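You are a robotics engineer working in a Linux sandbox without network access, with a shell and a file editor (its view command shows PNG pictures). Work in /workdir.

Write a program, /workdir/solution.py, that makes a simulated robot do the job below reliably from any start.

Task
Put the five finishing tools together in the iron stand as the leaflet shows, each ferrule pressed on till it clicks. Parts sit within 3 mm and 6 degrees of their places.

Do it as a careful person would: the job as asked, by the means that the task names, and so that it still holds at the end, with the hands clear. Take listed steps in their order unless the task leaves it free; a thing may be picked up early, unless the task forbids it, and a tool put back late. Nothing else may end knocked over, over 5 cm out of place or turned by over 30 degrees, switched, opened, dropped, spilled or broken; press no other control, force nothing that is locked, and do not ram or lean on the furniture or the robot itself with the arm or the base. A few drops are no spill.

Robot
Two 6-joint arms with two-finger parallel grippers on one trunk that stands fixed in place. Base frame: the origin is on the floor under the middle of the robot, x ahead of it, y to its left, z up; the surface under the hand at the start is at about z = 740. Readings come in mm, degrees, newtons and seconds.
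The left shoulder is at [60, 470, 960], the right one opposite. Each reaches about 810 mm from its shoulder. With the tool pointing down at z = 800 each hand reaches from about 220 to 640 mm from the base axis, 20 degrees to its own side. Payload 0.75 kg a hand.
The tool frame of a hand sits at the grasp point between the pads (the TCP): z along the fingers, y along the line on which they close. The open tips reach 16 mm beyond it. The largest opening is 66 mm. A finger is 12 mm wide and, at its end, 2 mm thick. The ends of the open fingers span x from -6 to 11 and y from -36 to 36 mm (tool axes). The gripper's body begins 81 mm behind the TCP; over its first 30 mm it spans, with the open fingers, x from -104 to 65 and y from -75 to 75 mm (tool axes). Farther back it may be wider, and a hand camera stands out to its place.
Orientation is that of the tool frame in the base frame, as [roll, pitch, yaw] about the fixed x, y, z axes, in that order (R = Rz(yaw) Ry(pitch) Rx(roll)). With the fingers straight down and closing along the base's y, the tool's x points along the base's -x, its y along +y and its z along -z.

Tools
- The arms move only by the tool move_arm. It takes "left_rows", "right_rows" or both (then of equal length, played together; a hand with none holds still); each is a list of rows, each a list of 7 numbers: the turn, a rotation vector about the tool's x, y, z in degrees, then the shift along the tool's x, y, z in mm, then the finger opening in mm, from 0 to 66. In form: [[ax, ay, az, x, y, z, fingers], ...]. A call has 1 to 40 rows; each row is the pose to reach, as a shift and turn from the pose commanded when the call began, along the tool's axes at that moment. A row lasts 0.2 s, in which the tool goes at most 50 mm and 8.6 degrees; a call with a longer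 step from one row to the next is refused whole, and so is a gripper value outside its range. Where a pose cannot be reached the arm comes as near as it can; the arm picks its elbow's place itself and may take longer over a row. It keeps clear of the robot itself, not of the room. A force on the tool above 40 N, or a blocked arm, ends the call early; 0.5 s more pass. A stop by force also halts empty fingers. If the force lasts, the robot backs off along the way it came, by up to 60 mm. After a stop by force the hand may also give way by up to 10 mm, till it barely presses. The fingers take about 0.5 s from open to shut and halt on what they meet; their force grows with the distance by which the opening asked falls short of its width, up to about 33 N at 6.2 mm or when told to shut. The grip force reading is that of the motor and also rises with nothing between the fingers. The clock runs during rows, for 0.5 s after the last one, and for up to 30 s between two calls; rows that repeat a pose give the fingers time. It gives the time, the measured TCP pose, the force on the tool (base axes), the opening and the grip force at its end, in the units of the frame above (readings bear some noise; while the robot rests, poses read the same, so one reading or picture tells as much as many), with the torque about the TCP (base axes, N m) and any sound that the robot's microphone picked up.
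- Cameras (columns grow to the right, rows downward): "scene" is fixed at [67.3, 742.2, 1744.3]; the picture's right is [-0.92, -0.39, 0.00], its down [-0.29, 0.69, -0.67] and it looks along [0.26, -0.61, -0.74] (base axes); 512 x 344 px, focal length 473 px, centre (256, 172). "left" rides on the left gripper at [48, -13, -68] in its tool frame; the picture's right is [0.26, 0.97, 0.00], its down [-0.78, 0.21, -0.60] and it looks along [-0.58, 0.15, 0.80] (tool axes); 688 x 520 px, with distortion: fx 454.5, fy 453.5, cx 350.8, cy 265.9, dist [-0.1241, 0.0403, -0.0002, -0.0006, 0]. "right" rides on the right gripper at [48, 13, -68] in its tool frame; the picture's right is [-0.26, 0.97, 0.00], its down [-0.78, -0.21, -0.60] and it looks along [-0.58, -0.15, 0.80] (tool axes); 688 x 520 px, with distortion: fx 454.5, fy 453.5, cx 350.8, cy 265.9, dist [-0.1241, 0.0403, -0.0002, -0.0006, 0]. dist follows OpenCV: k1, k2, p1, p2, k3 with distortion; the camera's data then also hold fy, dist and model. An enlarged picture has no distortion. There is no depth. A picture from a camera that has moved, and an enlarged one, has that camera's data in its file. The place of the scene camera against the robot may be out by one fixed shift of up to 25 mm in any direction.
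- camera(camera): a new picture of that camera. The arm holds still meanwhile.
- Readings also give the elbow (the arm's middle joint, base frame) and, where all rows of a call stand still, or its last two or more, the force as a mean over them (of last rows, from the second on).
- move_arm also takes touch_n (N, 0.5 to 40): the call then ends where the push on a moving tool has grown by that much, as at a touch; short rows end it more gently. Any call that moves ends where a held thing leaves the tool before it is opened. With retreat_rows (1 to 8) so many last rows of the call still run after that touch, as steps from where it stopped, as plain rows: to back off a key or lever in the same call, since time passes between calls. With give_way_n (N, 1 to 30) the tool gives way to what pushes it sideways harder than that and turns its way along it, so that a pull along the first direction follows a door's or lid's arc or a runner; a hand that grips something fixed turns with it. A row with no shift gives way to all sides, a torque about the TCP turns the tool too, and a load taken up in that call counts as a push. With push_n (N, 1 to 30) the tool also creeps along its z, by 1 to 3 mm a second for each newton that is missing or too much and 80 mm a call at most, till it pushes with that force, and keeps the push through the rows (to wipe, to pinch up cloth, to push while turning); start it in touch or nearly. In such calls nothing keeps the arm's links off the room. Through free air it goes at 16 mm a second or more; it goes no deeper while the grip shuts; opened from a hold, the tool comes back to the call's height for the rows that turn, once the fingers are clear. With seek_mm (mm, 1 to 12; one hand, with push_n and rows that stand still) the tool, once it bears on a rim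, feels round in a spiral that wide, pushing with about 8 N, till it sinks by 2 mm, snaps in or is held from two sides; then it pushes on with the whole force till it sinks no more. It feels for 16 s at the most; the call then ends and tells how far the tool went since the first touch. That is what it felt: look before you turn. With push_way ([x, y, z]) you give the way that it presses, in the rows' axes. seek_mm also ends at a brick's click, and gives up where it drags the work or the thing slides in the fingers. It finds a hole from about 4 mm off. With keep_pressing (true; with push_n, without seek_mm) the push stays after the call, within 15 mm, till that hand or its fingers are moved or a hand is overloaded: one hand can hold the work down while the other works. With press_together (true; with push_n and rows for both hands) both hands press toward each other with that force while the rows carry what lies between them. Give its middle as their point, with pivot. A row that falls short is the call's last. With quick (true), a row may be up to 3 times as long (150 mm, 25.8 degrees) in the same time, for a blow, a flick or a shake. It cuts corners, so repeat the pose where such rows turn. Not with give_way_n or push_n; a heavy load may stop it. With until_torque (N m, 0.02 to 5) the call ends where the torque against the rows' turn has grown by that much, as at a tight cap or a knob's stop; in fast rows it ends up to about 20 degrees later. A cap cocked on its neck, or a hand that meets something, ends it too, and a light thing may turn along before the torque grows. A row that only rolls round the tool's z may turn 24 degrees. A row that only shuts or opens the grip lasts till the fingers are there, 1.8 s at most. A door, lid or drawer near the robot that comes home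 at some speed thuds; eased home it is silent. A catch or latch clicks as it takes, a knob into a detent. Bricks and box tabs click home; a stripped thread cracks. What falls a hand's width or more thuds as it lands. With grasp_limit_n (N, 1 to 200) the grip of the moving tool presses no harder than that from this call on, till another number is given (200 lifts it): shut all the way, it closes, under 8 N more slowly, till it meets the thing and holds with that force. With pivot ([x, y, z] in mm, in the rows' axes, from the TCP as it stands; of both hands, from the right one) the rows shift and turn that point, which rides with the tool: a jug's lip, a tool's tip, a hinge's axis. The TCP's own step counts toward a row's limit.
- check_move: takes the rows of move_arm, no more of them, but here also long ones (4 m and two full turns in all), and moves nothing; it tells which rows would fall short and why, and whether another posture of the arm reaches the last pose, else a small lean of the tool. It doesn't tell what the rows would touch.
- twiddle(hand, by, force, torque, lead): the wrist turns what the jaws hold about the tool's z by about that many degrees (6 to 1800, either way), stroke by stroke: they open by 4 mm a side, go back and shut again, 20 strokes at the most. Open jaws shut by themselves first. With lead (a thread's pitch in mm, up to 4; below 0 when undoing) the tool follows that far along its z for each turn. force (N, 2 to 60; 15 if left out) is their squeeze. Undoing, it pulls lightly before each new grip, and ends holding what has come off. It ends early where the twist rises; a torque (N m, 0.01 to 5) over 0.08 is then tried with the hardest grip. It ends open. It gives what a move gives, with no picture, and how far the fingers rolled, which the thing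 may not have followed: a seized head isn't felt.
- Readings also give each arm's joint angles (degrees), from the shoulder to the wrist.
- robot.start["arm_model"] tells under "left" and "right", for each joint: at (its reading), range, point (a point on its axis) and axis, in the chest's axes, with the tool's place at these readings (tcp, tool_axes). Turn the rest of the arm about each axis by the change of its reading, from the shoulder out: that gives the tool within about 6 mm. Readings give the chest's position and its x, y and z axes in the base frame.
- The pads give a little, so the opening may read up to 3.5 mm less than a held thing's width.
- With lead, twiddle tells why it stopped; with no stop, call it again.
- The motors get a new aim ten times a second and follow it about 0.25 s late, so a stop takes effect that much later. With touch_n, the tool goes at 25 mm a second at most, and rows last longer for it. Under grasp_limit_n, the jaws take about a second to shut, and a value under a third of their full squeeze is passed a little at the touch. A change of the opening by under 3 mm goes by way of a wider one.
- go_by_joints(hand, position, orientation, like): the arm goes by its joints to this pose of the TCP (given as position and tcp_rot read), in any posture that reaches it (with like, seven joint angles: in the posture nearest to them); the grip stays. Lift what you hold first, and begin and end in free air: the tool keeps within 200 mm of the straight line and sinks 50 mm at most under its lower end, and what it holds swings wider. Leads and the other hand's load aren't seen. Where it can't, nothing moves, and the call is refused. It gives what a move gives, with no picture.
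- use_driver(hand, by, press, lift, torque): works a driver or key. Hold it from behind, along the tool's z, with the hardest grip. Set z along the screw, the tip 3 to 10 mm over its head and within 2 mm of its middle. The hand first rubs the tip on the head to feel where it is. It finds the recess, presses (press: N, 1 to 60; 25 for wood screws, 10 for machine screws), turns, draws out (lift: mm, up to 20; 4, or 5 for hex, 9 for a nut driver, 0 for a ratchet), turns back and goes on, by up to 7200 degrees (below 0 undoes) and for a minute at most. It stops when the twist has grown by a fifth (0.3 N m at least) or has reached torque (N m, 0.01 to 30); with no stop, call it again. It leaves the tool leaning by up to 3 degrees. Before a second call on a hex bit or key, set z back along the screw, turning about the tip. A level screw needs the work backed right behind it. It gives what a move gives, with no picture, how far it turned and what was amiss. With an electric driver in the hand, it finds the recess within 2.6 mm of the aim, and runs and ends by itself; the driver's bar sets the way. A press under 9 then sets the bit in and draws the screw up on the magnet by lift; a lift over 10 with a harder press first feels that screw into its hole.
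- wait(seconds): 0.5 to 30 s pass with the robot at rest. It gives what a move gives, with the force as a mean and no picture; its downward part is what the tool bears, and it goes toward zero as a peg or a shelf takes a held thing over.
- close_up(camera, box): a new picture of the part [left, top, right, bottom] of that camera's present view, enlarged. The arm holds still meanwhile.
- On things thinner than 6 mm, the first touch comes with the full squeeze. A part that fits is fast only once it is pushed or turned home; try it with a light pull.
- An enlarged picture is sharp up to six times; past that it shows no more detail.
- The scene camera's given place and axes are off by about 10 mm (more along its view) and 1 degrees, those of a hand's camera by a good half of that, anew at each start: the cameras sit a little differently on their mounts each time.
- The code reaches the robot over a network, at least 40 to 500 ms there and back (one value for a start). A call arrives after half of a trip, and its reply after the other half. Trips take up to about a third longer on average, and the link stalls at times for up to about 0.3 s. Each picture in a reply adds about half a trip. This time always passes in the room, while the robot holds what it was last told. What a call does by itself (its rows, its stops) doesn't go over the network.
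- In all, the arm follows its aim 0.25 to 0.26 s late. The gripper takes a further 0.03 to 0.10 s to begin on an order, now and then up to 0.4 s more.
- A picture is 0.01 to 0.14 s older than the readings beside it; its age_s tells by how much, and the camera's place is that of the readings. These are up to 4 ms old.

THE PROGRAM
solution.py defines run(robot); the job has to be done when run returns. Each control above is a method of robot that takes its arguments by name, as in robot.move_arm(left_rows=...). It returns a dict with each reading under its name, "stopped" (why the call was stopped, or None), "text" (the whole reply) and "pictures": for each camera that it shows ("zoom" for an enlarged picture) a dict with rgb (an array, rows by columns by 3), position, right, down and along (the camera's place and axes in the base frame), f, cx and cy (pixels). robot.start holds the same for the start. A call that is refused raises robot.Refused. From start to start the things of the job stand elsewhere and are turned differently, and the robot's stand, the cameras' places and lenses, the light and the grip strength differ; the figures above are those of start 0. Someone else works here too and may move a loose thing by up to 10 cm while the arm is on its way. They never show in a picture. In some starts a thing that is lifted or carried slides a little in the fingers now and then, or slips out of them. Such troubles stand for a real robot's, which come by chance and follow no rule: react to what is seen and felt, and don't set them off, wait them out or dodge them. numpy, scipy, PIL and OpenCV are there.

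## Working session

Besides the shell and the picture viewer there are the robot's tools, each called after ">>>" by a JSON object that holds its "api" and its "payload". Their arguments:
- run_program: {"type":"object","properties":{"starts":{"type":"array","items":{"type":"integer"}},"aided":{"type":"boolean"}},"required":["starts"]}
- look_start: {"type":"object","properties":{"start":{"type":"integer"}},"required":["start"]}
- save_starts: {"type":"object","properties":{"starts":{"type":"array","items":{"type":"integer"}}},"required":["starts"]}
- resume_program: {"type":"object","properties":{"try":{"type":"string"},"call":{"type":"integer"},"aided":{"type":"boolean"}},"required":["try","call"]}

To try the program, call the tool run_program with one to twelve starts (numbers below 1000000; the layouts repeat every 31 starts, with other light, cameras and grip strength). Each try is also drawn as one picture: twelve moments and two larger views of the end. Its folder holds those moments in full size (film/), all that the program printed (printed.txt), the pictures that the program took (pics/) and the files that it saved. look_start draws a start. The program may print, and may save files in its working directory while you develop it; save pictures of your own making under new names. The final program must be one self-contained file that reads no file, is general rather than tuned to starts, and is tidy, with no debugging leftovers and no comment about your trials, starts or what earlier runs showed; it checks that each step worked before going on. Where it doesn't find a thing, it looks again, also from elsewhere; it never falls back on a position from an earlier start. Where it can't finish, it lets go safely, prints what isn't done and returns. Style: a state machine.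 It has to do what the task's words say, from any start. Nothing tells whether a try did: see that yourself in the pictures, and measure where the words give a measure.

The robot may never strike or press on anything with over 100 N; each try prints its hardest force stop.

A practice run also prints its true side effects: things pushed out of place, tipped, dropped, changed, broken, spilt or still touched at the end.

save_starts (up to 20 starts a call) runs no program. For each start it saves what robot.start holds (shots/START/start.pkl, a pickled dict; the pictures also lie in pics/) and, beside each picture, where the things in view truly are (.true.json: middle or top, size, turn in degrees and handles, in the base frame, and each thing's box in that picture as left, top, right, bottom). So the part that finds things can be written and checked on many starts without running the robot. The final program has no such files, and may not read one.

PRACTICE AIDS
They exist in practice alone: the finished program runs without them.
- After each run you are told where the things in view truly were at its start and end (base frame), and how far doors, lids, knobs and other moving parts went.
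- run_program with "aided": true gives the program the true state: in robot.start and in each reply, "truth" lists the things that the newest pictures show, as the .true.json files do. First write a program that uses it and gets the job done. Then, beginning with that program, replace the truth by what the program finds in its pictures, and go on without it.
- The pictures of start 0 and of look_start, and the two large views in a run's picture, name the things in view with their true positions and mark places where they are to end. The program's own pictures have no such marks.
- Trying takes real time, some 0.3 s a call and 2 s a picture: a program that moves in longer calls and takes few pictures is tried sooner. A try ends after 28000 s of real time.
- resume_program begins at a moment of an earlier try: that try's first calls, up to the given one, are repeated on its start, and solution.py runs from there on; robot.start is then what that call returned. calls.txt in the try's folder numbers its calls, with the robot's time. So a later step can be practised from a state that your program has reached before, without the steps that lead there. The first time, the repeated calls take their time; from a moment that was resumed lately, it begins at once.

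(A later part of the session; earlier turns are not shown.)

```bash
cd /workdir; cat src/k_job.py; cat dev/devlog.py
```

```text
# ---------------------------------------------------------------------------------------------------------------------
# The job, as a state machine: each state does its work and returns the next one
# ---------------------------------------------------------------------------------------------------------------------

STEPS = [[(HANDLE, k) for k in range(5)], [(FERRULE, k) for k in range(5)],
         *[[(HEADS[TOOLS[k][1]], k) for k in group] for group in ((0, 1, 2), (3, 4))]]
SURVEY = [[(470, 70), (480, 230), (560, 130), (570, 320), (460, 410), (320, 380), (310, 220), (310, 60)],
          [(470, 40), (310, -30), (320, -210), (470, -210), (600, -230), (570, -60)]]
NO_FIT = [np.full((1, 2, len(HEADINGS)), np.inf).repeat(12, 0)] * 2
MOST_STATES, MOST_MISHAPS, MOST_SEARCHES = 700, 45, 3


def place_name(kind, k):
    return f"the {TOOLS[k][0]} tool's {kind.name}"


class Job(Worker):
    def __init__(self, robot):
        super().__init__(robot)
        self.fitted = {}            # by (kind, socket): the part that is there
        self.shots = []             # the pictures that the chart is carved from
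        self.part = self.slot = self.pick = None
        self.fetched = set()        # the parts that are known not to get out of reach
        self.mishaps = self.searches = self.reviews = 0
        self.mends = {}

    def run(self):
        state = self.begin
        for _ in range(MOST_STATES):
            try:
                state = state()
            except (Mishap, self.robot.Refused):
                self.mishaps += 1
                state = self.recover if self.mishaps <= MOST_MISHAPS else None
            if state is None:
                break
        self.finish()

    # What belongs where

    def planned_place(self, kind, k):
        height = HANDLE.seat + (kind.seat if kind is not HANDLE else 0)
        return self.world.stand.pose @ pose(None, (SOCKETS[k], 0, height))

    def bearer(self, kind, k):
        return self.world.stand if kind is HANDLE else self.fitted[HANDLE, k]

    def place(self, kind, k):
        """Where a part belongs, given how its handle leans."""
        T = self.planned_place(kind, k)
        if kind is HANDLE:
            return T
        handle = self.bearer(kind, k).pose
        return pose(turn_onto(T[:3, 2], handle[:3, 2]) @ T[:3, :3], apply(handle, kind.seat * UP))

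    def loose(self):
        return [thing for thing in self.world.things if thing.kind is not STAND and not thing.bearer]

    def candidates(self, kind, k):
        parts = [part for part in self.loose() if part.kind is kind and (kind is not HANDLE or part.colour == COLOURS[k])]
        return sorted(parts, key=lambda part: -min(part.hits, 2))

    def open_slots(self):
        return [slot for step in STEPS for slot in step if slot not in self.fitted]

    def missing(self):
        slots = self.open_slots()
        sure = lambda slot: [part for part in self.candidates(*slot) if part.hits > 1]
        ferrules = sum(kind is FERRULE for kind, _ in slots)
        return [slot for slot in slots if len(sure(slot)) < (ferrules if slot[0] is FERRULE else 1)]

    # Finding

    def begin(self):
        for hand in self.hands:
            hand.jump(PARKED)
        return self.survey

    def survey_view(self, thorough=False):
        shot = self.look(thorough)
        for head in [thing for thing in self.loose() if thing.kind.name in HEADS and thing.close_looks < 2 + thorough]:
            if head in self.world.things and shot.plainly_shows(head):
                self.study(head)
        return shot

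    def survey(self):
        for hand, spots in zip(self.hands, SURVEY):
            self.use(hand)
            for spot in spots:
                q, cost = plan_view(hand, self.obstacles(), np.r_[spot, TABLE], 330, -UP)
                if np.isfinite(cost):
                    self.travel(q)
                    self.shots.append(self.survey_view())
        self.world.chart = Chart(self.shots)
        return self.find_stand

    def find_stand(self):
        """Makes sure of the stand and of the end at which its label is."""
        world = self.world
        for attempt in range(12):
            if world.stand and world.label_evidence > 1.5:
                world.anchor()
                return self.choose
            if world.stand:
                side = 1 if attempt % 2 else -1
                point = apply(world.stand.pose, [85 * side, 24 * side, 20])
                found = self.go_to_view(point, 260 + 10 * attempt, -UP - side * world.stand.pose[:3, 1])
            else:
                found = self.go_to_view(np.array([430 + 90 * (attempt % 2), 300 - 80 * (attempt // 2), TABLE]), 380)
            if found:
                self.look()
        return None

    def search_views(self):
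        """Where to look for missing parts: at doubtful ones, round where one was last known to be, then all over."""
        kinds = [thing.kind for thing in self.world.things]
        for thing in self.loose():
            if thing.hits < 2 or thing.kind.name in HEADS and kinds.count(thing.kind) > 1:
                yield thing.middle, 220, -UP
                yield thing.middle, 220, -UP - 0.7 * thing.pose[:3, 2] * [1, 1, 0] + [0.2, 0.2, 0]
        if self.hint is not None:
            for step in ((0, 0), (0, 110), (-110, 0), (0, -110), (90, 0)):
                yield np.r_[self.hint[:2] + step, TABLE], 280, -UP
        slant = 0.35 * rz(2.1 * self.searches)[0]
        for spot in itertools.chain(*SURVEY):
            yield np.r_[spot, TABLE] - 90 * slant, 300, slant - UP

    def search(self):
        self.searches += 1
        shots = []
        for view in self.search_views():
            if self.missing() and self.go_to_view(*view):
                shots.append(self.survey_view(thorough=True))
        if not self.fitted:
            self.world.chart = Chart(self.shots + shots)
        if not self.missing():
            self.searches = 0
        return self.choose

    # Choosing

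    def best_pick(self, part, fits=NO_FIT, obstacles=None, least=0.5, count=3000):
        obstacles = obstacles or self.obstacles(part)
        if part.kind is FERRULE and part.pose[2, 2] < 0.5:
            twin = part.pose @ pose(rx(np.pi), 2 * FERRULE.shape.middle)
            costs = [Pick(self.hands, obstacles, FERRULE, T, fits, 30, least, count).cost for T in (part.pose, twin)]
            part.local = twin if costs[1] < costs[0] else part.local
        return Pick(self.hands, obstacles, part.kind, part.pose, fits, 8 + 4 * part.relays, least, count + self.mishaps)

    def fitting_costs(self, slot, obstacles):
        return [fitting_costs(hand, obstacles, slot[0], self.place(*slot)) for hand in self.hands]

    def take(self, part, pick, slot=None):
        self.part, self.pick, self.slot = part, pick, slot
        return self.pick_up

    def choose(self):
        slots = self.open_slots()
        if not slots:
            return self.review
        step = next([slot for slot in step if slot in slots] for step in STEPS if set(step) & set(slots))
        missing = self.missing()
        ready = [slot for slot in step if self.candidates(*slot)]
        if missing and (not self.searches or not ready and self.searches < MOST_SEARCHES):
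            return self.search
        if not ready:
            return None
        state = self.fetch_early() if step[0][0] is HANDLE else None
        if state:
            return state
        options = []
        for slot in ready[:1] if step[0][0] is FERRULE else ready:
            fits = self.fitting_costs(slot, self.obstacles())
            for part in self.candidates(*slot):
                pick = self.best_pick(part, fits)
                options.append((pick.cost + 1.5 * (pick.hand is not self.hand), part, pick, slot))
                if options[-1][0] < 6:
                    return self.take(part, pick, slot)
        cost, part, pick, slot = min(options, key=lambda option: option[0])
        return self.take(part, pick, slot) if cost < 16 else self.work_free(part, slot)

    def fetch_early(self):
        """Takes up a part that will be out of reach once the tools stand in the way."""
        tools = [Thing(kind, self.planned_place(kind, k)) for kind, k in STEPS[0] + STEPS[2]]
        for part in self.loose():
            if part.kind is not HANDLE and part not in self.fetched:
                stays = [thing for thing in self.world.things if thing.kind is not HANDLE and thing is not part]
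                later = Obstacles(stays + tools[:5 if part.kind is FERRULE else 8], self.world.chart)
                if part.relays < 2 and self.best_pick(part, obstacles=later).cost > 15 + 4 * part.relays:
                    state = self.work_free(part, None)
                    if state:
                        return state
                self.fetched.add(part)
        return None

    def work_free(self, part, slot):
        """Takes up a part that is hard to get at, or first a neighbour that is in the way."""
        pick = self.best_pick(part, count=10000)
        if pick.cost > 18:
            for other in sorted(self.loose(), key=lambda other: norm(other.middle - part.middle))[1:4]:
                without = self.best_pick(part, obstacles=self.obstacles(part, other), count=6000)
                if other.relays < 3 and without.cost < pick.cost - 4 and self.best_pick(other).hand:
                    return self.take(other, self.best_pick(other))
        for least in (-2, -5):
            if not pick.hand:
                pick = self.best_pick(part, least=least, count=15000)
        return self.take(part, pick, slot) if pick.hand else None

    # Handling

    def pick_up(self):
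        self.grip(self.part, self.pick)
        self.rise(8, 35)
        return self.weigh_up

    def weigh_up(self):
        """Sees how the part lies in the hand, and whether it can be fitted so."""
        hand, part = self.hand, self.hand.load
        if part.kind.name in HEADS:
            self.study(part)
        else:
            self.look()
        if self.slot and self.slot[0] is part.kind:
            cost, self.turn = self.best_turn()
            if cost < 7 + 5 * part.relays:
                return self.fit
        return self.relay

    def best_turn(self):
        part = self.hand.load
        turns = alike(part.kind, np.eye(4))
        costs = gripping_cost(self.hand, self.obstacles(), self.place(*self.slot) @ turns @ inv(part.local),
                              part.kind.width, 0.0)
        return costs.min(), turns[costs.argmin()]

    def relay(self):
        """Sets the part down where it can be taken up better, unless it can be fitted as well straight away."""
        hand, part = self.hand, self.hand.load
        now = self.obstacles()
        later = Obstacles(self.world.all(STAND) + [thing for thing in self.world.things if not thing.holder]
                          + [Thing(HANDLE, self.planned_place(*slot)) for slot in STEPS[0]], self.world.chart)
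        slot = next(slot for slot in [self.slot] + self.open_slots() + STEPS[0]
                    if slot and (slot[0] is part.kind or slot in STEPS[0] and part.kind is HANDLE)
                    or slot == STEPS[0][-1])
        others = Obstacles([thing for thing in self.world.things if not thing.holder], self.world.chart)
        fits = [fitting_costs(other, others, part.kind, self.planned_place(part.kind, slot[1])) for other in self.hands]
        cost, rest = plan_relay(self.hands, hand, now, later, part.kind, inv(part.local), fits)
        if self.slot and self.slot[0] is part.kind and self.best_turn()[0] < cost + 3:
            return self.fit
        if rest is None:
            return None
        part.relays += 1
        self.set_down(rest)
        self.look()
        return self.choose

    def fit(self):
        self.enter(lambda: self.place(*self.slot) @ self.turn)
        return self.seat

    def seat(self):
        part, place = self.hand.load, lambda: self.place(*self.slot) @ self.turn
        part.clicked = self.push_home(place)
        self.fitted[self.slot] = part
        T = place() if part.kind.fold else pose(turn_onto(part.pose[:3, 2], place()[:3, 2]) @ part.pose[:3, :3], place()[:3, 3])
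        self.let_go(T, 1.5, self.bearer(*self.slot))
        return self.check

    def fault(self, slot):
        """What is amiss with a fitted part, if anything."""
        part = self.fitted[slot]
        off = inv(self.place(*slot)) @ part.pose
        if norm(off[:2, 3]) > 4 or off[2, 2] < 0.98 or off[2, 3] > part.kind.depth - 2:
            return "out"
        if off[2, 3] > 1.8 or part.kind is FERRULE and not part.clicked:
            return "high"
        turn = wrap(heading((inv(self.planned_place(*slot)) @ part.pose)[:2, 0]), 2 * np.pi / max(part.kind.fold, 1))
        return "turned" if part.kind.fold and abs(turn) > 3 * DEG else None

    def check(self):
        """Looks whether the part sits as it should."""
        slot = self.slot
        part = self.fitted[slot]
        seen = self.look().fits.get(part)
        if part.kind is not HANDLE:
            seen = self.look_closely(part.middle, 40).fits.get(part) or seen
        for side in (-1, 1):
            if not seen and self.go_to_view(part.middle, 220, side * 0.5 * self.world.stand.pose[:3, 1] - UP):
                seen = self.look().fits.get(part)
        fault = self.fault(slot) if seen else "out"
        if fault == "out":
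            self.hint = part.middle
            self.world.forget(self.fitted.pop(slot))
        elif fault and self.mends.get(slot, 0) < 4:
            return self.mend
        return self.choose

    def mend(self):
        """Takes a fitted part again where it sits, to push it home or to turn it right."""
        slot = self.slot
        part = self.fitted[slot]
        self.mends[slot] = self.mends.get(slot, 0) + 1
        turns = alike(part.kind, np.eye(4))
        self.turn = turns[np.trace(inv(part.pose) @ self.place(*slot) @ turns, axis1=1, axis2=2).argmax()]
        obstacles = self.obstacles(part, self.bearer(*slot)) if part.kind is not HANDLE else self.obstacles(part)
        grasps = part.kind.grasps.reshape(-1, 4, 4)
        costs = np.array([sum(gripping_cost(hand, obstacles, T @ grasps, part.kind.width, 0.0)
                              for T in (part.pose, self.place(*slot) @ self.turn)) for hand in self.hands])
        if not np.isfinite(costs.min()):
            return self.choose
        which, best = np.unravel_index(costs.argmin(), costs.shape)
        self.grip(part, SimpleNamespace(hand=self.hands[which], grasp=grasps[best], askew=0))
        del self.fitted[slot]
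        self.look_closely(part.middle, 36)
        self.steer(shifted(self.place(*slot) @ self.turn, UP * max((part.pose - self.place(*slot))[2, 3], 1))
                   @ inv(part.local), part.local[:3, 3], np.diag(1 / tolerance(0.8, 1.2, 1.5, 0.8)), 6)
        return self.seat

    def review(self):
        """Looks over all five tools once more."""
        self.reviews += 1
        for k in range(5):
            head = self.fitted[HEADS[TOOLS[k][1]], k]
            if self.go_to_view(head.middle, 200):
                self.look()
                self.look_closely(head.middle, 40)
        for self.slot, part in self.fitted.items():
            if (part.misses > 1 or self.fault(self.slot)) and self.mends.get(self.slot, 0) < 4 and self.reviews < 6:
                return self.check
        return None

    def recover(self):
        """Gets clear after a mishap and takes stock."""
        hand = self.hand
        if hand.load:
            self.rise(8, 30)
            hand.load.relays += self.mishaps % 3 == 0
            return self.weigh_up if self.mishaps % 3 else self.relay
        if hand.opening == 0:
            self.verify(hand.set_fingers(30))
        self.back_off()
        self.look()
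        for thing in self.loose():
            if thing.misses > 1:
                self.world.forget(thing)
        return self.choose if self.world.label_evidence > 1.5 and len(self.shots) > 9 else self.survey

    def finish(self):
        """Lets go of whatever is held, takes the hands clear and tells what is not done."""
        try:
            if self.hand.load:
                self.slot = None
                self.relay()
            self.travel(PARKED)
        except (Mishap, self.robot.Refused):
            self.hand.jump(PARKED)
        undone = [place_name(*slot) for step in STEPS for slot in step if slot not in self.fitted or self.fault(slot)]
        if undone:
            print("Not done:", ", ".join(undone))


def run(robot):
    Job(robot).run()
# ---- development logger ----
import pickle as _pk, time as _tm, traceback as _tb, os as _os
cv2.setNumThreads(1)
np.set_printoptions(precision=1,suppress=True,linewidth=200,floatmode='fixed')
_LOG=[None]; _N=[0,0,0.0]; _U=np.array([1,1,1,DEG,DEG,DEG])
def _log(*a):
    if _LOG[0] is None: _LOG[0]=open('log.txt','w')
    print(f'[{_N[0]} t{_N[2]:.0f} c{_tm.process_time():.0f}]',*a,file=_LOG[0],flush=True)
class _P(_pk.Pickler):
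    def persistent_id(s,o):
        if isinstance(o,Kind) and o.name!='fingers': return ('kind',o.name)
        if isinstance(o,type) and o.__module__==__name__: return ('class',o.__name__)
        if isinstance(o,Chart): return ('chart',0)
        if isinstance(o,_Spy): return ('robot',0)
class _Spy:
    def __init__(s,r): s.r=r; s.start=r.start; s.Refused=r.Refused
    def __getattr__(s,n):
        def f(**k):
            _N[0]+=1
            try: r=getattr(s.r,n)(**k)
            except s.Refused as e: _log('REFUSED',n,str(e)[:200]); raise
            _N[2]=r.get('time',_N[2])
            if r.get('stopped'): _log('STOPPED',str(r['stopped'])[:150])
            if 'heard' in r['text']: _log('HEARD',r['text'][r['text'].index('heard'):].split('\n')[0][:80])
            return r
        return f
def _wrap(cls,name,before=None,after=None):
    old=getattr(cls,name)
    def new(s,*a,**k):
        if before: before(s,*a,**k)
        try: r=old(s,*a,**k)
        except Mishap as e:
            if not hasattr(e,'told'): e.told=1; _log('MISHAP',name,e)
            raise
        if after: after(s,r,*a,**k)
        return r
    new.__name__=name; setattr(cls,name,new)
def _snap(w,hand,data):
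    _N[1]+=1; _os.makedirs('snap',exist_ok=True); w._before={t:t.pose for t in w.things}
    d={k:v for k,v in data.items() if k!='rgb'}; d['png']=cv2.imencode('.png',np.ascontiguousarray(data['rgb']))[1]
    with open(f'snap/{_N[1]}.pkl','wb') as f: _P(f).dump((w,hand,d))
    if getattr(w,'_chart',None)!=id(w.chart):
        w._chart=id(w.chart); np.savez_compressed('chart.npz',clutter=w.chart.clutter,wall=w.chart.wall.astype(np.float16))
def _short(t): return (t.colour or t.kind.name)[:4]+('*' if t.holder else '^' if t.bearer else '')
def _dig(w,sh,hand,data):
    _log(f' pic{_N[1]}','zoom' if sh.enlarged else 'wide',hand.side[0],' '.join(f'{_short(t)}:'+(f'{f.agreement:.2f}/{norm((t.pose-w._before[t])[:3,3]):.1f}' if f else 'x%d'%t.misses) for t,f in sh.fits.items() if f or t.misses or t.holder))
    del w._before
_wrap(World,'digest',_snap,_dig)
_wrap(World,'forget',lambda w,t:_log('  forget',t.name,t.middle))
_wrap(Belief,'add',lambda b,t,c:isinstance(t,Thing) and _log('  new',t.name,t.middle,f'tilt {np.arccos(np.clip(t.pose[2,2],-1,1))/DEG:.0f}'))
_wrap(World,'identify',None,lambda w,r,sh,h:_log('  ident',h.name,h.middle,r and ' '.join(f'{k.name[:2]}{f.agreement:.2f}' for k,f in r.items()),'|',' '.join(f'{v:.1f}' for v in h.likeness.values())))
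def _part(j): return j.part.name+str(j.part.middle) if j.part else ''
for _n in 'begin survey find_stand search choose weigh_up relay fit seat check mend review recover finish'.split():
    _wrap(Job,_n,lambda j,_n=_n:_log(_n.upper(),j.slot and place_name(*j.slot) if _n in('fit','mend') else [place_name(*s) for s in j.missing()] if _n=='search' else ''))
def _g(g): return f'lean {np.arccos(-g[2,2])/DEG:.0f}{"f" if g[2,0]>0 else ""} cant {np.arcsin(g[2,1])/DEG:.0f}'
_wrap(Job,'pick_up',lambda j:_log('PICK',_part(j),j.pick.hand.side,f'cost {j.pick.cost:.1f}',_g(j.pick.grasp),'slot' if j.slot else 'FETCH'))
_wrap(Job,'best_turn',None,lambda j,r:_log(f'  turn cost {r[0]:.1f}',_g(inv(j.hand.load.local)),'pinch at',apply(inv(j.hand.load.local),PINCH)))
_wrap(Job,'fault',None,lambda j,r,s:_log('  fault',place_name(*s),r,gap(j.place(*s),j.fitted[s].pose)/_U))
_wrap(Worker,'steer',lambda j,*a:setattr(j,'_n',_N[0]),lambda j,r,T,p,w,n:(n>4 or not r) and _log('  steer',r,_N[0]-j._n,j.miss(T,p)/_U))
_wrap(Worker,'press',None,lambda j,r,T,s,t:_log(f'  press {s:.1f} went {r:.1f}',j.miss(T,j.hand.load.local[:3,3])/_U,'F',j.hand.force))
_wrap(Worker,'travel',None,lambda j,r,q,*a:abs(j.hand.q-q).max()>1.2*DEG and _log('  travel miss',(j.hand.q-q)/DEG,q/DEG))
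_wrap(Worker,'grip',None,lambda j,r,*a:_log('  width',j.hand.width))
_wrap(Worker,'set_down',lambda j,T:_log('  set down',T[:3,3]))
def run(robot):
    try: Job(_Spy(robot)).run()
    except Exception: _log('CRASH',_tb.format_exc())
    _log('END')
```

```bash
cd /workdir; wc -l runs/019_start*/log.txt; grep -v "^\S* \S* \S*  pic\|steer\|press" runs/019_start0/log.txt | cut -c1-190 | head -330
```

```text
   853 runs/019_start0/log.txt
  2292 runs/019_start9/log.txt
  3145 total
[0 t0 c0] BEGIN 
[2 t4 c0] SURVEY 
[4 t8 c1]   new stand [510.3  19.0 757.6] tilt 0
[4 t8 c1]   new handle [563.2  45.8 785.0] tilt 0
[4 t8 c1]   new handle [412.2  25.8 785.0] tilt 0
[4 t8 c1]   new handle [326.2  -3.2 785.0] tilt 0
[4 t8 c1]   new star [317.0 -55.1 748.8] tilt 79
[4 t8 c2]   new cross [416.6 200.9 747.6] tilt 79
[4 t8 c2]   new ferrule [563.6 119.0 746.8] tilt 0
[4 t8 c2]   new ferrule [539.6 276.0 746.8] tilt 0
[5 t8 c3]   ident ring [413.1 198.9 748.4] st0.78 ri0.82 ba0.79 cr0.76 tr0.79 | 4.5 4.9 4.7 4.5 4.7
[7 t13 c3]   new handle [572.7 164.0 785.0] tilt 0
[8 t13 c4]   ident ring [411.4 196.7 747.8] st0.45 ri0.69 ba0.43 cr0.50 tr0.44 | 7.0 9.0 6.4 7.4 6.8
[10 t18 c5]   new ferrule [402.7 -54.0 746.8] tilt 0
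[14 t25 c7]   new ring [363.7 131.2 748.0] tilt 77
[14 t25 c7]   new ferrule [361.0 216.8 746.8] tilt 0
[15 t25 c7]   ident cross [368.0 129.4 748.4] st0.61 ri0.67 ba0.62 cr0.70 tr0.59 | 3.4 3.8 3.4 3.9 3.3
[17 t29 c8]   new handle [304.0 216.1 785.0] tilt 0
[17 t29 c9]   new ferrule [388.0  65.7 746.8] tilt 0
[18 t29 c9]   ident cross [367.2 129.4 748.6] st0.47 ri0.51 ba0.55 cr0.77 tr0.41 | 5.6 6.5 5.8 8.5 4.9
[27 t52 c11]   new star [ 289.2 -142.1  748.8] tilt 79
[27 t52 c11]   new triangle [ 341.6 -210.2  750.6] tilt 88
[28 t52 c12]   ident star [325.3 -52.8 748.0] st0.75 ri0.51 ba0.57 cr0.58 tr0.57 | 4.5 2.5 2.8 3.2 3.3
[29 t52 c13]   ident bar [ 284.6 -138.4  748.7] st0.45 ri0.46 ba0.74 cr0.46 tr0.48 | -0.0 2.0 4.4 2.2 2.0
[30 t52 c13]   ident triangle [ 341.5 -217.1  747.3] st0.39 ri0.41 ba0.41 cr0.41 tr0.68 | 1.2 1.8 1.3 1.7 4.0
[33 t57 c14]   ident star [326.1 -52.3 748.4] st0.78 ri0.53 ba0.45 cr0.51 tr0.53 | 9.1 5.1 4.3 5.9 6.0
[34 t57 c14]   ident bar [ 285.5 -137.8  745.7] st0.75 ri0.75 ba0.81 cr0.75 tr0.77 | 3.6 5.5 8.8 5.7 5.6
[35 t57 c14]   ident triangle [ 342.0 -215.3  746.7] st0.51 ri0.54 ba0.44 cr0.55 tr0.79 | 3.9 5.0 2.8 4.7 8.7
[38 t66 c15]   travel miss [-0.2  0.5 -1.4 -0.6  1.0 -0.2] [ 27.1  39.9  44.1  -6.6 100.0 -26.3]
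[41 t69 c18] FIND_STAND 
[41 t69 c18] CHOOSE 
[41 t69 c22] PICK red handle[578.7 166.2 785.0] left cost 0.0 lean 18 cant 0 slot
[54 t95 c23]   width 22.4
[56 t98 c23] WEIGH_UP 
[57 t98 c23]   turn cost 0.0 lean 19 cant 0 pinch at [-0.7  0.3 57.2]
[57 t98 c23] FIT the red tool's handle
[67 t108 c24] SEAT 
[78 t121 c24] CHECK 
[79 t121 c25]   fault the red tool's handle None [-0.8  0.3 -0.5  1.3  0.5 90.9]
[79 t121 c25] CHOOSE 
[79 t121 c25] PICK yellow handle[333.1  -0.0 785.0] left cost 0.0 lean 5 cant 0 slot
[97 t141 c27]   width 22.4
[99 t145 c27] WEIGH_UP 
[100 t145 c27]   turn cost 0.2 lean 5 cant -1 pinch at [-0.0 -0.1 58.0]
[100 t145 c27] FIT the yellow tool's handle
[121 t167 c28] SEAT 
[133 t179 c28] CHECK 
[134 t179 c29]   fault the yellow tool's handle None [-0.5  0.3 -0.5  0.7  0.0 96.0]
[134 t179 c29] CHOOSE 
[134 t179 c29] PICK green handle[310.5 219.6 785.0] left cost 0.1 lean 12 cant 0 slot
[136 t184 c31] MISHAP grip the part has moved
[136 t184 c31] RECOVER 
[140 t190 c32] CHOOSE 
[140 t190 c33] PICK green handle[310.7 219.7 785.0] left cost 0.1 lean 13 cant 0 slot
[142 t195 c34] MISHAP grip the part has moved
[142 t195 c34] RECOVER 
[146 t202 c36] CHOOSE 
[146 t202 c36] PICK green handle[310.7 219.7 785.0] left cost 0.1 lean 13 cant 0 slot
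[157 t219 c39]   width 22.4
[159 t222 c39] WEIGH_UP 
[160 t222 c40]   turn cost 0.7 lean 12 cant 1 pinch at [-0.3 -0.5 56.5]
[160 t222 c40] FIT the green tool's handle
[172 t236 c41] SEAT 
[183 t248 c41] CHECK 
[184 t248 c42]   fault the green tool's handle None [-1.0  0.1 -0.2  0.4  0.6  9.2]
[184 t248 c42] CHOOSE 
[184 t248 c42] PICK blue handle[571.4  50.4 785.0] left cost 0.8 lean 41 cant 0 slot
[203 t271 c44]   width 22.5
[205 t274 c44] WEIGH_UP 
[206 t274 c45]   turn cost 0.2 lean 41 cant 1 pinch at [-0.3  0.3 58.5]
[206 t274 c45] FIT the blue tool's handle
[207 t282 c45]   travel miss [ 0.2 -1.1  1.8  0.6 -0.9  0.5] [-57.2  55.3  47.1  37.7  56.2 -67.8]
[216 t289 c46] SEAT 
[227 t301 c46] CHECK 
[228 t301 c47]   fault the blue tool's handle None [  -1.2    0.1    0.5    0.1   -0.0 -178.7]
[228 t301 c47] CHOOSE 
[228 t301 c48] PICK white handle[419.4  29.4 785.0] right cost 0.0 lean 18 cant 0 slot
[242 t326 c49]   width 22.2
[244 t330 c49] WEIGH_UP 
[245 t330 c50]   turn cost 0.0 lean 18 cant -0 pinch at [-0.8 -0.7 55.3]
[245 t330 c50] FIT the white tool's handle
[255 t342 c51] SEAT 
[268 t356 c51] CHECK 
[269 t356 c51]   fault the white tool's handle None [-1.0 -0.4 -0.3  0.2  0.7 87.7]
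[269 t356 c51] CHOOSE 
[269 t356 c52] PICK ferrule[568.6 118.6 746.7] left cost 1.3 lean 9f cant 0 slot
[286 t382 c52]   width 18.5
[288 t386 c52] WEIGH_UP 
[289 t386 c53]   turn cost 0.6 lean 11f cant -1 pinch at [-2.3 -0.1  7.2]
[289 t386 c53] FIT the red tool's ferrule
[349 t440 c55] SEAT 
[357 t446 c55] HEARD heard: snap
[363 t455 c55] CHECK 
[365 t455 c57]   fault the red tool's ferrule None [-0.2 -0.0 -0.5 -0.1  1.2 -7.6]
[365 t455 c57] CHOOSE 
[365 t455 c58] PICK ferrule[545.0 276.1 746.7] left cost 0.7 lean 11f cant 0 slot
[377 t477 c59]   width 18.3
[379 t481 c59] WEIGH_UP 
[380 t481 c59]   turn cost 0.4 lean 12f cant 1 pinch at [-1.8 -0.3  8.3]
[380 t481 c59] FIT the yellow tool's ferrule
[545 t615 c63] SEAT 
[552 t620 c63] HEARD heard: snap
[558 t628 c63] CHECK 
[560 t628 c64]   fault the yellow tool's ferrule None [-0.1 -0.2  0.1 -1.3  1.0 16.4]
[560 t628 c64] CHOOSE 
[560 t628 c64] PICK ferrule[413.9 -49.8 746.7] left cost 0.8 lean 18f cant 0 slot
[572 t652 c65]   width 18.2
[574 t655 c65] WEIGH_UP 
[575 t655 c66]   turn cost 0.7 lean 19f cant -0 pinch at [-0.5  0.5  7.7]
[575 t655 c66] FIT the green tool's ferrule
[1078 t1034 c76] SEAT 
[1086 t1040 c76] HEARD heard: snap
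[1092 t1048 c76] CHECK 
[1094 t1048 c77]   fault the green tool's ferrule None [ 0.2 -0.3 -0.9 -1.1 -0.1 96.3]
[1094 t1048 c77] CHOOSE 
[1094 t1048 c78] PICK ferrule[367.0 220.6 746.7] left cost 0.9 lean 27f cant 0 slot
[1098 t1057 c78] MISHAP grip the part has moved
[1098 t1057 c78] RECOVER 
[1102 t1063 c78] CHOOSE 
[1102 t1063 c79] PICK ferrule[367.0 220.6 746.7] left cost 1.0 lean 25f cant 0 slot
[1111 t1075 c80]   width 17.9
[1113 t1078 c80] WEIGH_UP 
[1114 t1078 c80]   turn cost 0.8 lean 23f cant 0 pinch at [-1.7 -0.9  8.1]
[1114 t1078 c80] FIT the blue tool's ferrule
[1194 t1143 c82] SEAT 
[1201 t1149 c82] HEARD heard: snap
[1207 t1157 c82] CHECK 
[1209 t1157 c83]   fault the blue tool's ferrule None [ 0.2 -0.1  0.1 -0.7 -0.2 32.7]
[1209 t1157 c83] CHOOSE 
[1209 t1157 c83] PICK ferrule[396.6  69.4 746.8] right cost 0.6 lean 17f cant 0 slot
[1222 t1184 c84]   width 18.5
[1224 t1187 c84] WEIGH_UP 
[1225 t1187 c84]   turn cost 0.5 lean 16f cant 0 pinch at [-0.8 -0.5  7.9]
[1225 t1187 c84] FIT the white tool's ferrule
[1260 t1224 c85] SEAT 
[1267 t1230 c85] HEARD heard: snap
[1273 t1238 c85] CHECK 
[1275 t1238 c86]   fault the white tool's ferrule None [  0.0   0.0  -1.2   0.3  -0.7 130.9]
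[1275 t1238 c86] CHOOSE 
[1275 t1238 c87] PICK star[327.3 -51.2 748.7] right cost 2.4 lean 66f cant 0 slot
[1278 t1246 c88]   ident star [327.0 -51.2 748.6] st0.73 ri0.42 ba0.40 cr0.40 tr0.51 | 13.4 7.1 4.9 7.8 8.8
[1290 t1260 c89]   width 11.5
[1292 t1263 c89] WEIGH_UP 
[1293 t1263 c89]   ident star [325.4 -53.8 783.9] st0.56 ri0.24 ba0.24 cr0.29 tr0.34 | 16.8 7.3 3.7 8.3 9.8
[1293 t1263 c89]   turn cost 2.1 lean 64f cant 0 pinch at [ 0.0 -0.0 28.0]
[1293 t1263 c89] FIT the red tool's star
[1355 t1321 c95] SEAT 
[1369 t1335 c95] CHECK 
[1371 t1335 c98]   fault the red tool's star None [   0.2   -0.1    1.2    0.7   -0.2 -141.1]
[1371 t1335 c98] CHOOSE 
[1371 t1335 c98] PICK ring[417.7 198.7 747.8] left cost 2.7 lean 65f cant 0 slot
[1375 t1352 c99]   ident ring [417.6 198.7 747.8] st0.33 ri0.76 ba0.25 cr0.42 tr0.23 | 8.8 13.5 6.2 9.9 6.4
[1383 t1362 c99]   width 11.6
[1385 t1365 c99] WEIGH_UP 
[1386 t1365 c100]   ident ring [421.3 196.9 786.4] st0.19 ri0.77 ba0.18 cr0.30 tr0.19 | 9.1 18.1 4.4 11.1 5.6
[1386 t1365 c100]   turn cost 3.9 lean 65f cant -0 pinch at [-0.0 -0.0 27.0]
[1386 t1365 c100] FIT the yellow tool's ring
[1403 t1385 c102] SEAT 
[1414 t1397 c102] CHECK 
[1416 t1397 c103]   fault the yellow tool's ring None [  0.8   0.5   0.8  -1.0  -0.7 131.4]
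[1416 t1397 c103] CHOOSE 
[1416 t1397 c103] PICK bar[ 285.6 -137.2  745.6] right cost 4.8 lean 85 cant 0 slot
[1417 t1405 c103]   travel miss [ 0.7  0.3 -1.1 -1.2  0.2  1.0] [  0.0 -15.0 105.0   0.0  90.0   0.0]
[1420 t1410 c104]   ident bar [ 285.6 -137.4  746.7] st0.52 ri0.50 ba0.72 cr0.52 tr0.70 | 6.1 7.6 13.1 7.9 9.2
[1426 t1417 c104]   width 11.5
[1428 t1421 c104] WEIGH_UP 
[1429 t1421 c105]   ident bar [ 284.5 -139.4  780.2] st0.62 ri0.47 ba0.64 cr0.63 tr0.67 | 9.6 9.2 16.9 11.5 13.1
[1429 t1421 c105]   turn cost 1.2 lean 79 cant 1 pinch at [ 0.1  0.8 29.0]
[1429 t1421 c105] FIT the green tool's bar
[1438 t1432 c106] SEAT 
[1449 t1444 c106] CHECK 
[1451 t1444 c107]   fault the green tool's bar None [  1.9   0.2   0.6  -0.7  -0.2 178.4]
[1451 t1444 c107] CHOOSE 
[1451 t1444 c107] PICK cross[375.0 132.8 748.3] left cost 2.5 lean 66f cant 0 slot
[1455 t1456 c108]   ident cross [375.0 132.7 748.3] st0.38 ri0.48 ba0.50 cr0.78 tr0.42 | 6.9 8.7 7.2 13.2 6.8
[1465 t1468 c109]   width 11.5
[1467 t1471 c109] WEIGH_UP 
[1468 t1471 c109]   ident cross [374.3 132.0 785.1] st0.23 ri0.29 ba0.35 cr0.62 tr0.32 | 6.8 9.5 7.3 16.9 8.1
[1468 t1471 c109]   turn cost 2.0 lean 66f cant 0 pinch at [ 0.8 -0.4 28.4]
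[1468 t1471 c109] FIT the blue tool's cross
[1469 t1479 c109]   travel miss [-0.3 -0.6  1.2  1.9 -0.4 -1.5] [-62.6  52.9  60.8  74.8  55.3  77.2]
[1487 t1492 c110] SEAT 
[1501 t1507 c110] CHECK 
[1503 t1507 c111]   fault the blue tool's cross None [ 0.4  0.1  1.3 -0.6 -1.4 88.5]
[1503 t1507 c111] CHOOSE 
[1503 t1507 c111] PICK triangle[ 341.9 -215.4  747.6] right cost 4.9 lean 88 cant 0 slot
[1507 t1519 c112]   ident triangle [ 340.9 -214.7  748.7] st0.60 ri0.52 ba0.42 cr0.56 tr0.63 | 6.9 7.5 3.8 7.2 12.4
[1515 t1528 c113]   width 11.5
[1517 t1531 c113] WEIGH_UP 
[1518 t1531 c113]   ident triangle [ 341.6 -214.7  786.1] st0.61 ri0.53 ba0.59 cr0.59 tr0.63 | 10.2 9.8 5.9 10.1 16.0
[1518 t1531 c113]   turn cost inf lean 88 cant -0 pinch at [ 0.3 -2.3 29.4]
[1518 t1531 c113] RELAY 
[1518 t1531 c114]   turn cost inf lean 88 cant -0 pinch at [ 0.3 -2.3 29.4]
[1518 t1531 c114]   set down [254.4 -90.0 745.9]
[1531 t1548 c114] CHOOSE 
[1531 t1548 c115] PICK triangle[274.3 -74.5 750.7] right cost 4.0 lean 87 cant 0 slot
[1534 t1549 c115]   ident triangle [274.2 -74.8 750.8] st0.52 ri0.56 ba0.44 cr0.56 tr0.61 | 12.7 12.4 7.4 13.0 19.6
[1550 t1565 c116]   width 11.5
[1552 t1569 c116] WEIGH_UP 
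[1553 t1569 c116]   ident triangle [276.4 -73.1 785.1] st0.67 ri0.58 ba0.47 cr0.63 tr0.62 | 16.3 15.2 8.9 16.1 23.2
[1553 t1569 c116]   turn cost inf lean 89 cant -0 pinch at [ 0.4  2.2 26.8]
[1553 t1569 c116] RELAY 
[1553 t1569 c116]   turn cost inf lean 89 cant -0 pinch at [ 0.4  2.2 26.8]
[1553 t1569 c116]   set down [254.4 -90.0 745.9]
[1565 t1583 c117] CHOOSE 
[1565 t1583 c117] PICK triangle[275.3 -72.9 750.9] right cost 3.9 lean 88 cant 0 slot
[1568 t1585 c118]   ident triangle [275.1 -73.0 751.1] st0.55 ri0.57 ba0.44 cr0.57 tr0.62 | 18.9 17.8 10.0 18.9 26.9
[1584 t1601 c118]   width 11.7
[1586 t1605 c118] WEIGH_UP 
[1587 t1605 c119]   ident triangle [276.7 -68.3 785.5] st0.66 ri0.60 ba0.62 cr0.62 tr0.66 | 22.5 20.7 11.9 22.1 30.7
[1587 t1605 c119]   turn cost inf lean 91 cant 0 pinch at [ 0.3  2.4 27.5]
[1587 t1605 c119] RELAY 
[1587 t1605 c119]   turn cost inf lean 91 cant 0 pinch at [ 0.3  2.4 27.5]
[1587 t1605 c119]   set down [254.4 -90.0 745.9]
[1600 t1620 c120] CHOOSE 
[1600 t1620 c120] PICK triangle[274.8 -75.1 750.6] right cost 4.0 lean 87 cant 0 slot
[1603 t1622 c121]   ident triangle [274.7 -75.1 750.4] st0.57 ri0.56 ba0.42 cr0.58 tr0.63 | 25.3 23.5 12.9 25.0 34.5
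[1613 t1633 c121]   width 11.7
[1615 t1636 c121] WEIGH_UP 
[1616 t1636 c121]   ident triangle [274.9 -74.1 785.4] st0.66 ri0.58 ba0.44 cr0.59 tr0.61 | 28.9 26.3 14.2 28.0 38.1
[1616 t1636 c122]   turn cost inf lean 89 cant -1 pinch at [ 0.3  0.3 28.8]
[1616 t1636 c122] RELAY 
[1616 t1636 c122]   turn cost inf lean 89 cant -1 pinch at [ 0.3  0.3 28.8]
[1616 t1636 c122]   set down [254.4 -90.0 745.9]
[1630 t1652 c123] CHOOSE 
[1630 t1652 c123] PICK triangle[273.9 -75.2 750.5] right cost 3.9 lean 87 cant 0 slot
[1633 t1654 c124]   ident triangle [273.8 -75.3 750.3] st0.54 ri0.58 ba0.40 cr0.57 tr0.61 | 31.5 29.1 15.1 30.5 41.7
[1643 t1665 c124]   width 11.5
[1645 t1668 c124] WEIGH_UP 
[1646 t1668 c124]   ident triangle [275.6 -72.9 787.2] st0.68 ri0.62 ba0.45 cr0.60 tr0.61 | 35.2 32.1 16.4 33.5 45.3
[1646 t1668 c124]   turn cost inf lean 90 cant 0 pinch at [ 0.3  1.0 28.5]
[1646 t1668 c124] RELAY 
[1646 t1668 c125]   turn cost inf lean 90 cant 0 pinch at [ 0.3  1.0 28.5]
[1646 t1668 c125]   set down [254.4 -90.0 745.9]
[1659 t1684 c125] CHOOSE 
[1659 t1684 c126] PICK triangle[274.6 -73.5 750.0] right cost 4.0 lean 87 cant 0 slot
[1662 t1686 c126]   ident triangle [274.4 -73.7 750.1] st0.54 ri0.55 ba0.43 cr0.55 tr0.59 | 37.8 34.7 17.4 35.9 48.8
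[1679 t1703 c127]   width 11.6
[1681 t1707 c127] WEIGH_UP 
[1682 t1707 c127]   ident triangle [277.0 -70.0 786.3] st0.67 ri0.59 ba0.59 cr0.63 tr0.62 | 41.4 37.5 19.3 39.1 52.4
[1682 t1707 c127]   turn cost inf lean 89 cant 0 pinch at [ 0.3  3.0 27.1]
[1682 t1707 c127] RELAY 
[1682 t1707 c128]   turn cost inf lean 89 cant 0 pinch at [ 0.3  3.0 27.1]
[1682 t1707 c128]   set down [254.4 -90.0 745.9]
[1694 t1721 c128] CHOOSE 
[1694 t1721 c129] PICK triangle[273.3 -77.2 750.2] right cost 3.9 lean 87 cant 0 slot
[1697 t1723 c129]   ident triangle [273.3 -77.1 749.7] st0.56 ri0.58 ba0.41 cr0.58 tr0.63 | 44.2 40.4 20.2 42.1 56.1
[1707 t1733 c129]   width 11.4
[1709 t1737 c129] WEIGH_UP 
[1710 t1737 c130]   ident triangle [274.0 -75.1 784.9] st0.66 ri0.58 ba0.47 cr0.60 tr0.59 | 47.7 43.1 21.8 45.1 59.6
[1710 t1737 c130]   turn cost 4.0 lean 87 cant -0 pinch at [ 0.2  0.0 27.3]
[1710 t1737 c130] FIT the white tool's triangle
[1744 t1768 c131] SEAT 
[1754 t1779 c131] CHECK 
[1756 t1779 c133]   fault the white tool's triangle out [   3.0    4.6    1.0    0.9    3.7 -124.1]
[1756 t1779 c133]   forget triangle [508.4 -70.4 846.9]
[1756 t1779 c133] CHOOSE 
[1756 t1779 c133] SEARCH ["the white tool's triangle"]
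[1772 t1826 c146]   travel miss [-0.1  0.4 -1.3 -0.4  0.6  0.1] [-21.3  40.3  51.9  -5.5  79.6 116.3]
[1795 t1876 c163]   travel miss [-0.2  0.9 -2.1 -0.0  1.3 -0.1] [ 51.6  57.4  22.9 -13.0  81.7 123.3]
[1796 t1876 c163] CHOOSE 
[1796 t1876 c163] SEARCH ["the white tool's triangle"]
[1811 t1914 c178]   travel miss [-0.3  0.9 -2.2  0.0  1.4 -0.1] [ 41.2  56.6  27.5   4.0  73.4 -81.0]
[1812 t1914 c179]   new triangle [562.9 372.5 750.7] tilt 70
[1812 t1914 c181]   new triangle [505.5 310.7 760.4] tilt 50
[1812 t1914 c182]   new bar [427.9 382.9 746.5] tilt 90
[1813 t1914 c182]   forget triangle [563.6 372.5 751.7]
[1814 t1914 c183]   forget triangle [501.0 323.5 757.4]
[1814 t1914 c183]   forget bar [431.6 386.1 747.7]
[1815 t1924 c183]   travel miss [-0.1 -1.2  1.3 -0.1 -0.3 -0.4] [  0.0 -15.0 105.0   0.0  90.0   0.0]
[1824 t1952 c196]   travel miss [-0.1 -1.0  1.7  0.2 -0.9 -0.3] [ -66.2   41.9   47.2    6.0   84.9 -137.1]
[1829 t1966 c206]   new triangle [482.9 316.4 760.0] tilt 50
[1836 t1983 c209]   new ring [561.6 378.0 748.0] tilt 77
[1837 t1983 c210]   forget triangle [481.0 318.5 759.7]
[1837 t1983 c210]   forget ring [561.5 373.7 749.4]
[1839 t1988 c213]   new bar [494.8 462.3 746.5] tilt 90
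[1840 t1988 c214]   ident cross [498.0 471.9 747.3] st0.23 ri0.20 ba0.31 cr0.26 tr0.20 | -0.4 -0.4 -1.6 -0.1 -1.0
[1840 t1988 c214] CHOOSE 
[1840 t1988 c214] SEARCH ["the white tool's triangle"]
[1842 t2000 c214]   travel miss [ 0.1  0.7 -1.2 -0.2  0.8 -0.1] [ 12.5  28.0  87.5 -22.7  75.5 -14.6]
[1844 t2000 c215]   forget cross [498.0 471.9 747.3]
[1870 t2070 c236]   new triangle [563.7 372.0 750.7] tilt 70
[1871 t2070 c237]   forget triangle [571.6 372.3 750.5]
[1886 t2102 c246]   travel miss [ 0.0  0.9 -0.9 -0.3  1.4 -0.3] [-48.1  44.3  47.7 -11.5  64.7 -52.3]
[1887 t2102 c247] CHOOSE 
[1887 t2102 c247] FINISH 
[1888 t2108 c247]   fault the red tool's handle None [-0.0  0.2 -0.4  0.0  0.1 93.1]
[1888 t2108 c247]   fault the yellow tool's handle None [-0.2  0.3 -1.1  0.1  0.1 88.3]
[1888 t2108 c247]   fault the green tool's handle None [ 0.3  0.0 -0.0 -0.0 -0.0 26.2]
[1888 t2108 c247]   fault the blue tool's handle None [   0.3   -0.2   -2.0   -0.6    0.1 -175.7]
[1888 t2108 c247]   fault the white tool's handle None [ 0.7  0.2 -1.9 -0.7 -0.6 70.8]
[1888 t2108 c247]   fault the red tool's ferrule None [ 0.1 -0.1  0.1 -0.3 -0.0 -8.4]
[1888 t2108 c247]   fault the yellow tool's ferrule None [-0.2 -0.2  0.7 -0.6  0.7  8.1]
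[1888 t2108 c247]   fault the green tool's ferrule None [-0.0 -0.1  0.2 -0.1  0.2 96.5]
[1888 t2108 c247]   fault the blue tool's ferrule high [-1.0  0.2  2.2  0.3  0.2 36.6]
[1888 t2108 c247]   fault the white tool's ferrule None [   0.6   -0.5    1.8   -0.7   -2.3 -179.0]
[1888 t2108 c247]   fault the red tool's star None [   0.7    0.7    0.5    0.7    0.8 -141.3]
[1888 t2108 c247]   fault the yellow tool's ring None [  1.0   0.5   1.2  -0.8  -1.1 132.4]
[1888 t2108 c247]   fault the green tool's bar None [  2.7   0.2   0.5  -3.9  -0.1 179.9]
[1888 t2108 c247]   fault the blue tool's cross high [ 0.8 -0.0  2.2 -0.5 -0.9 89.1]
[1888 t2108 c247] END
```

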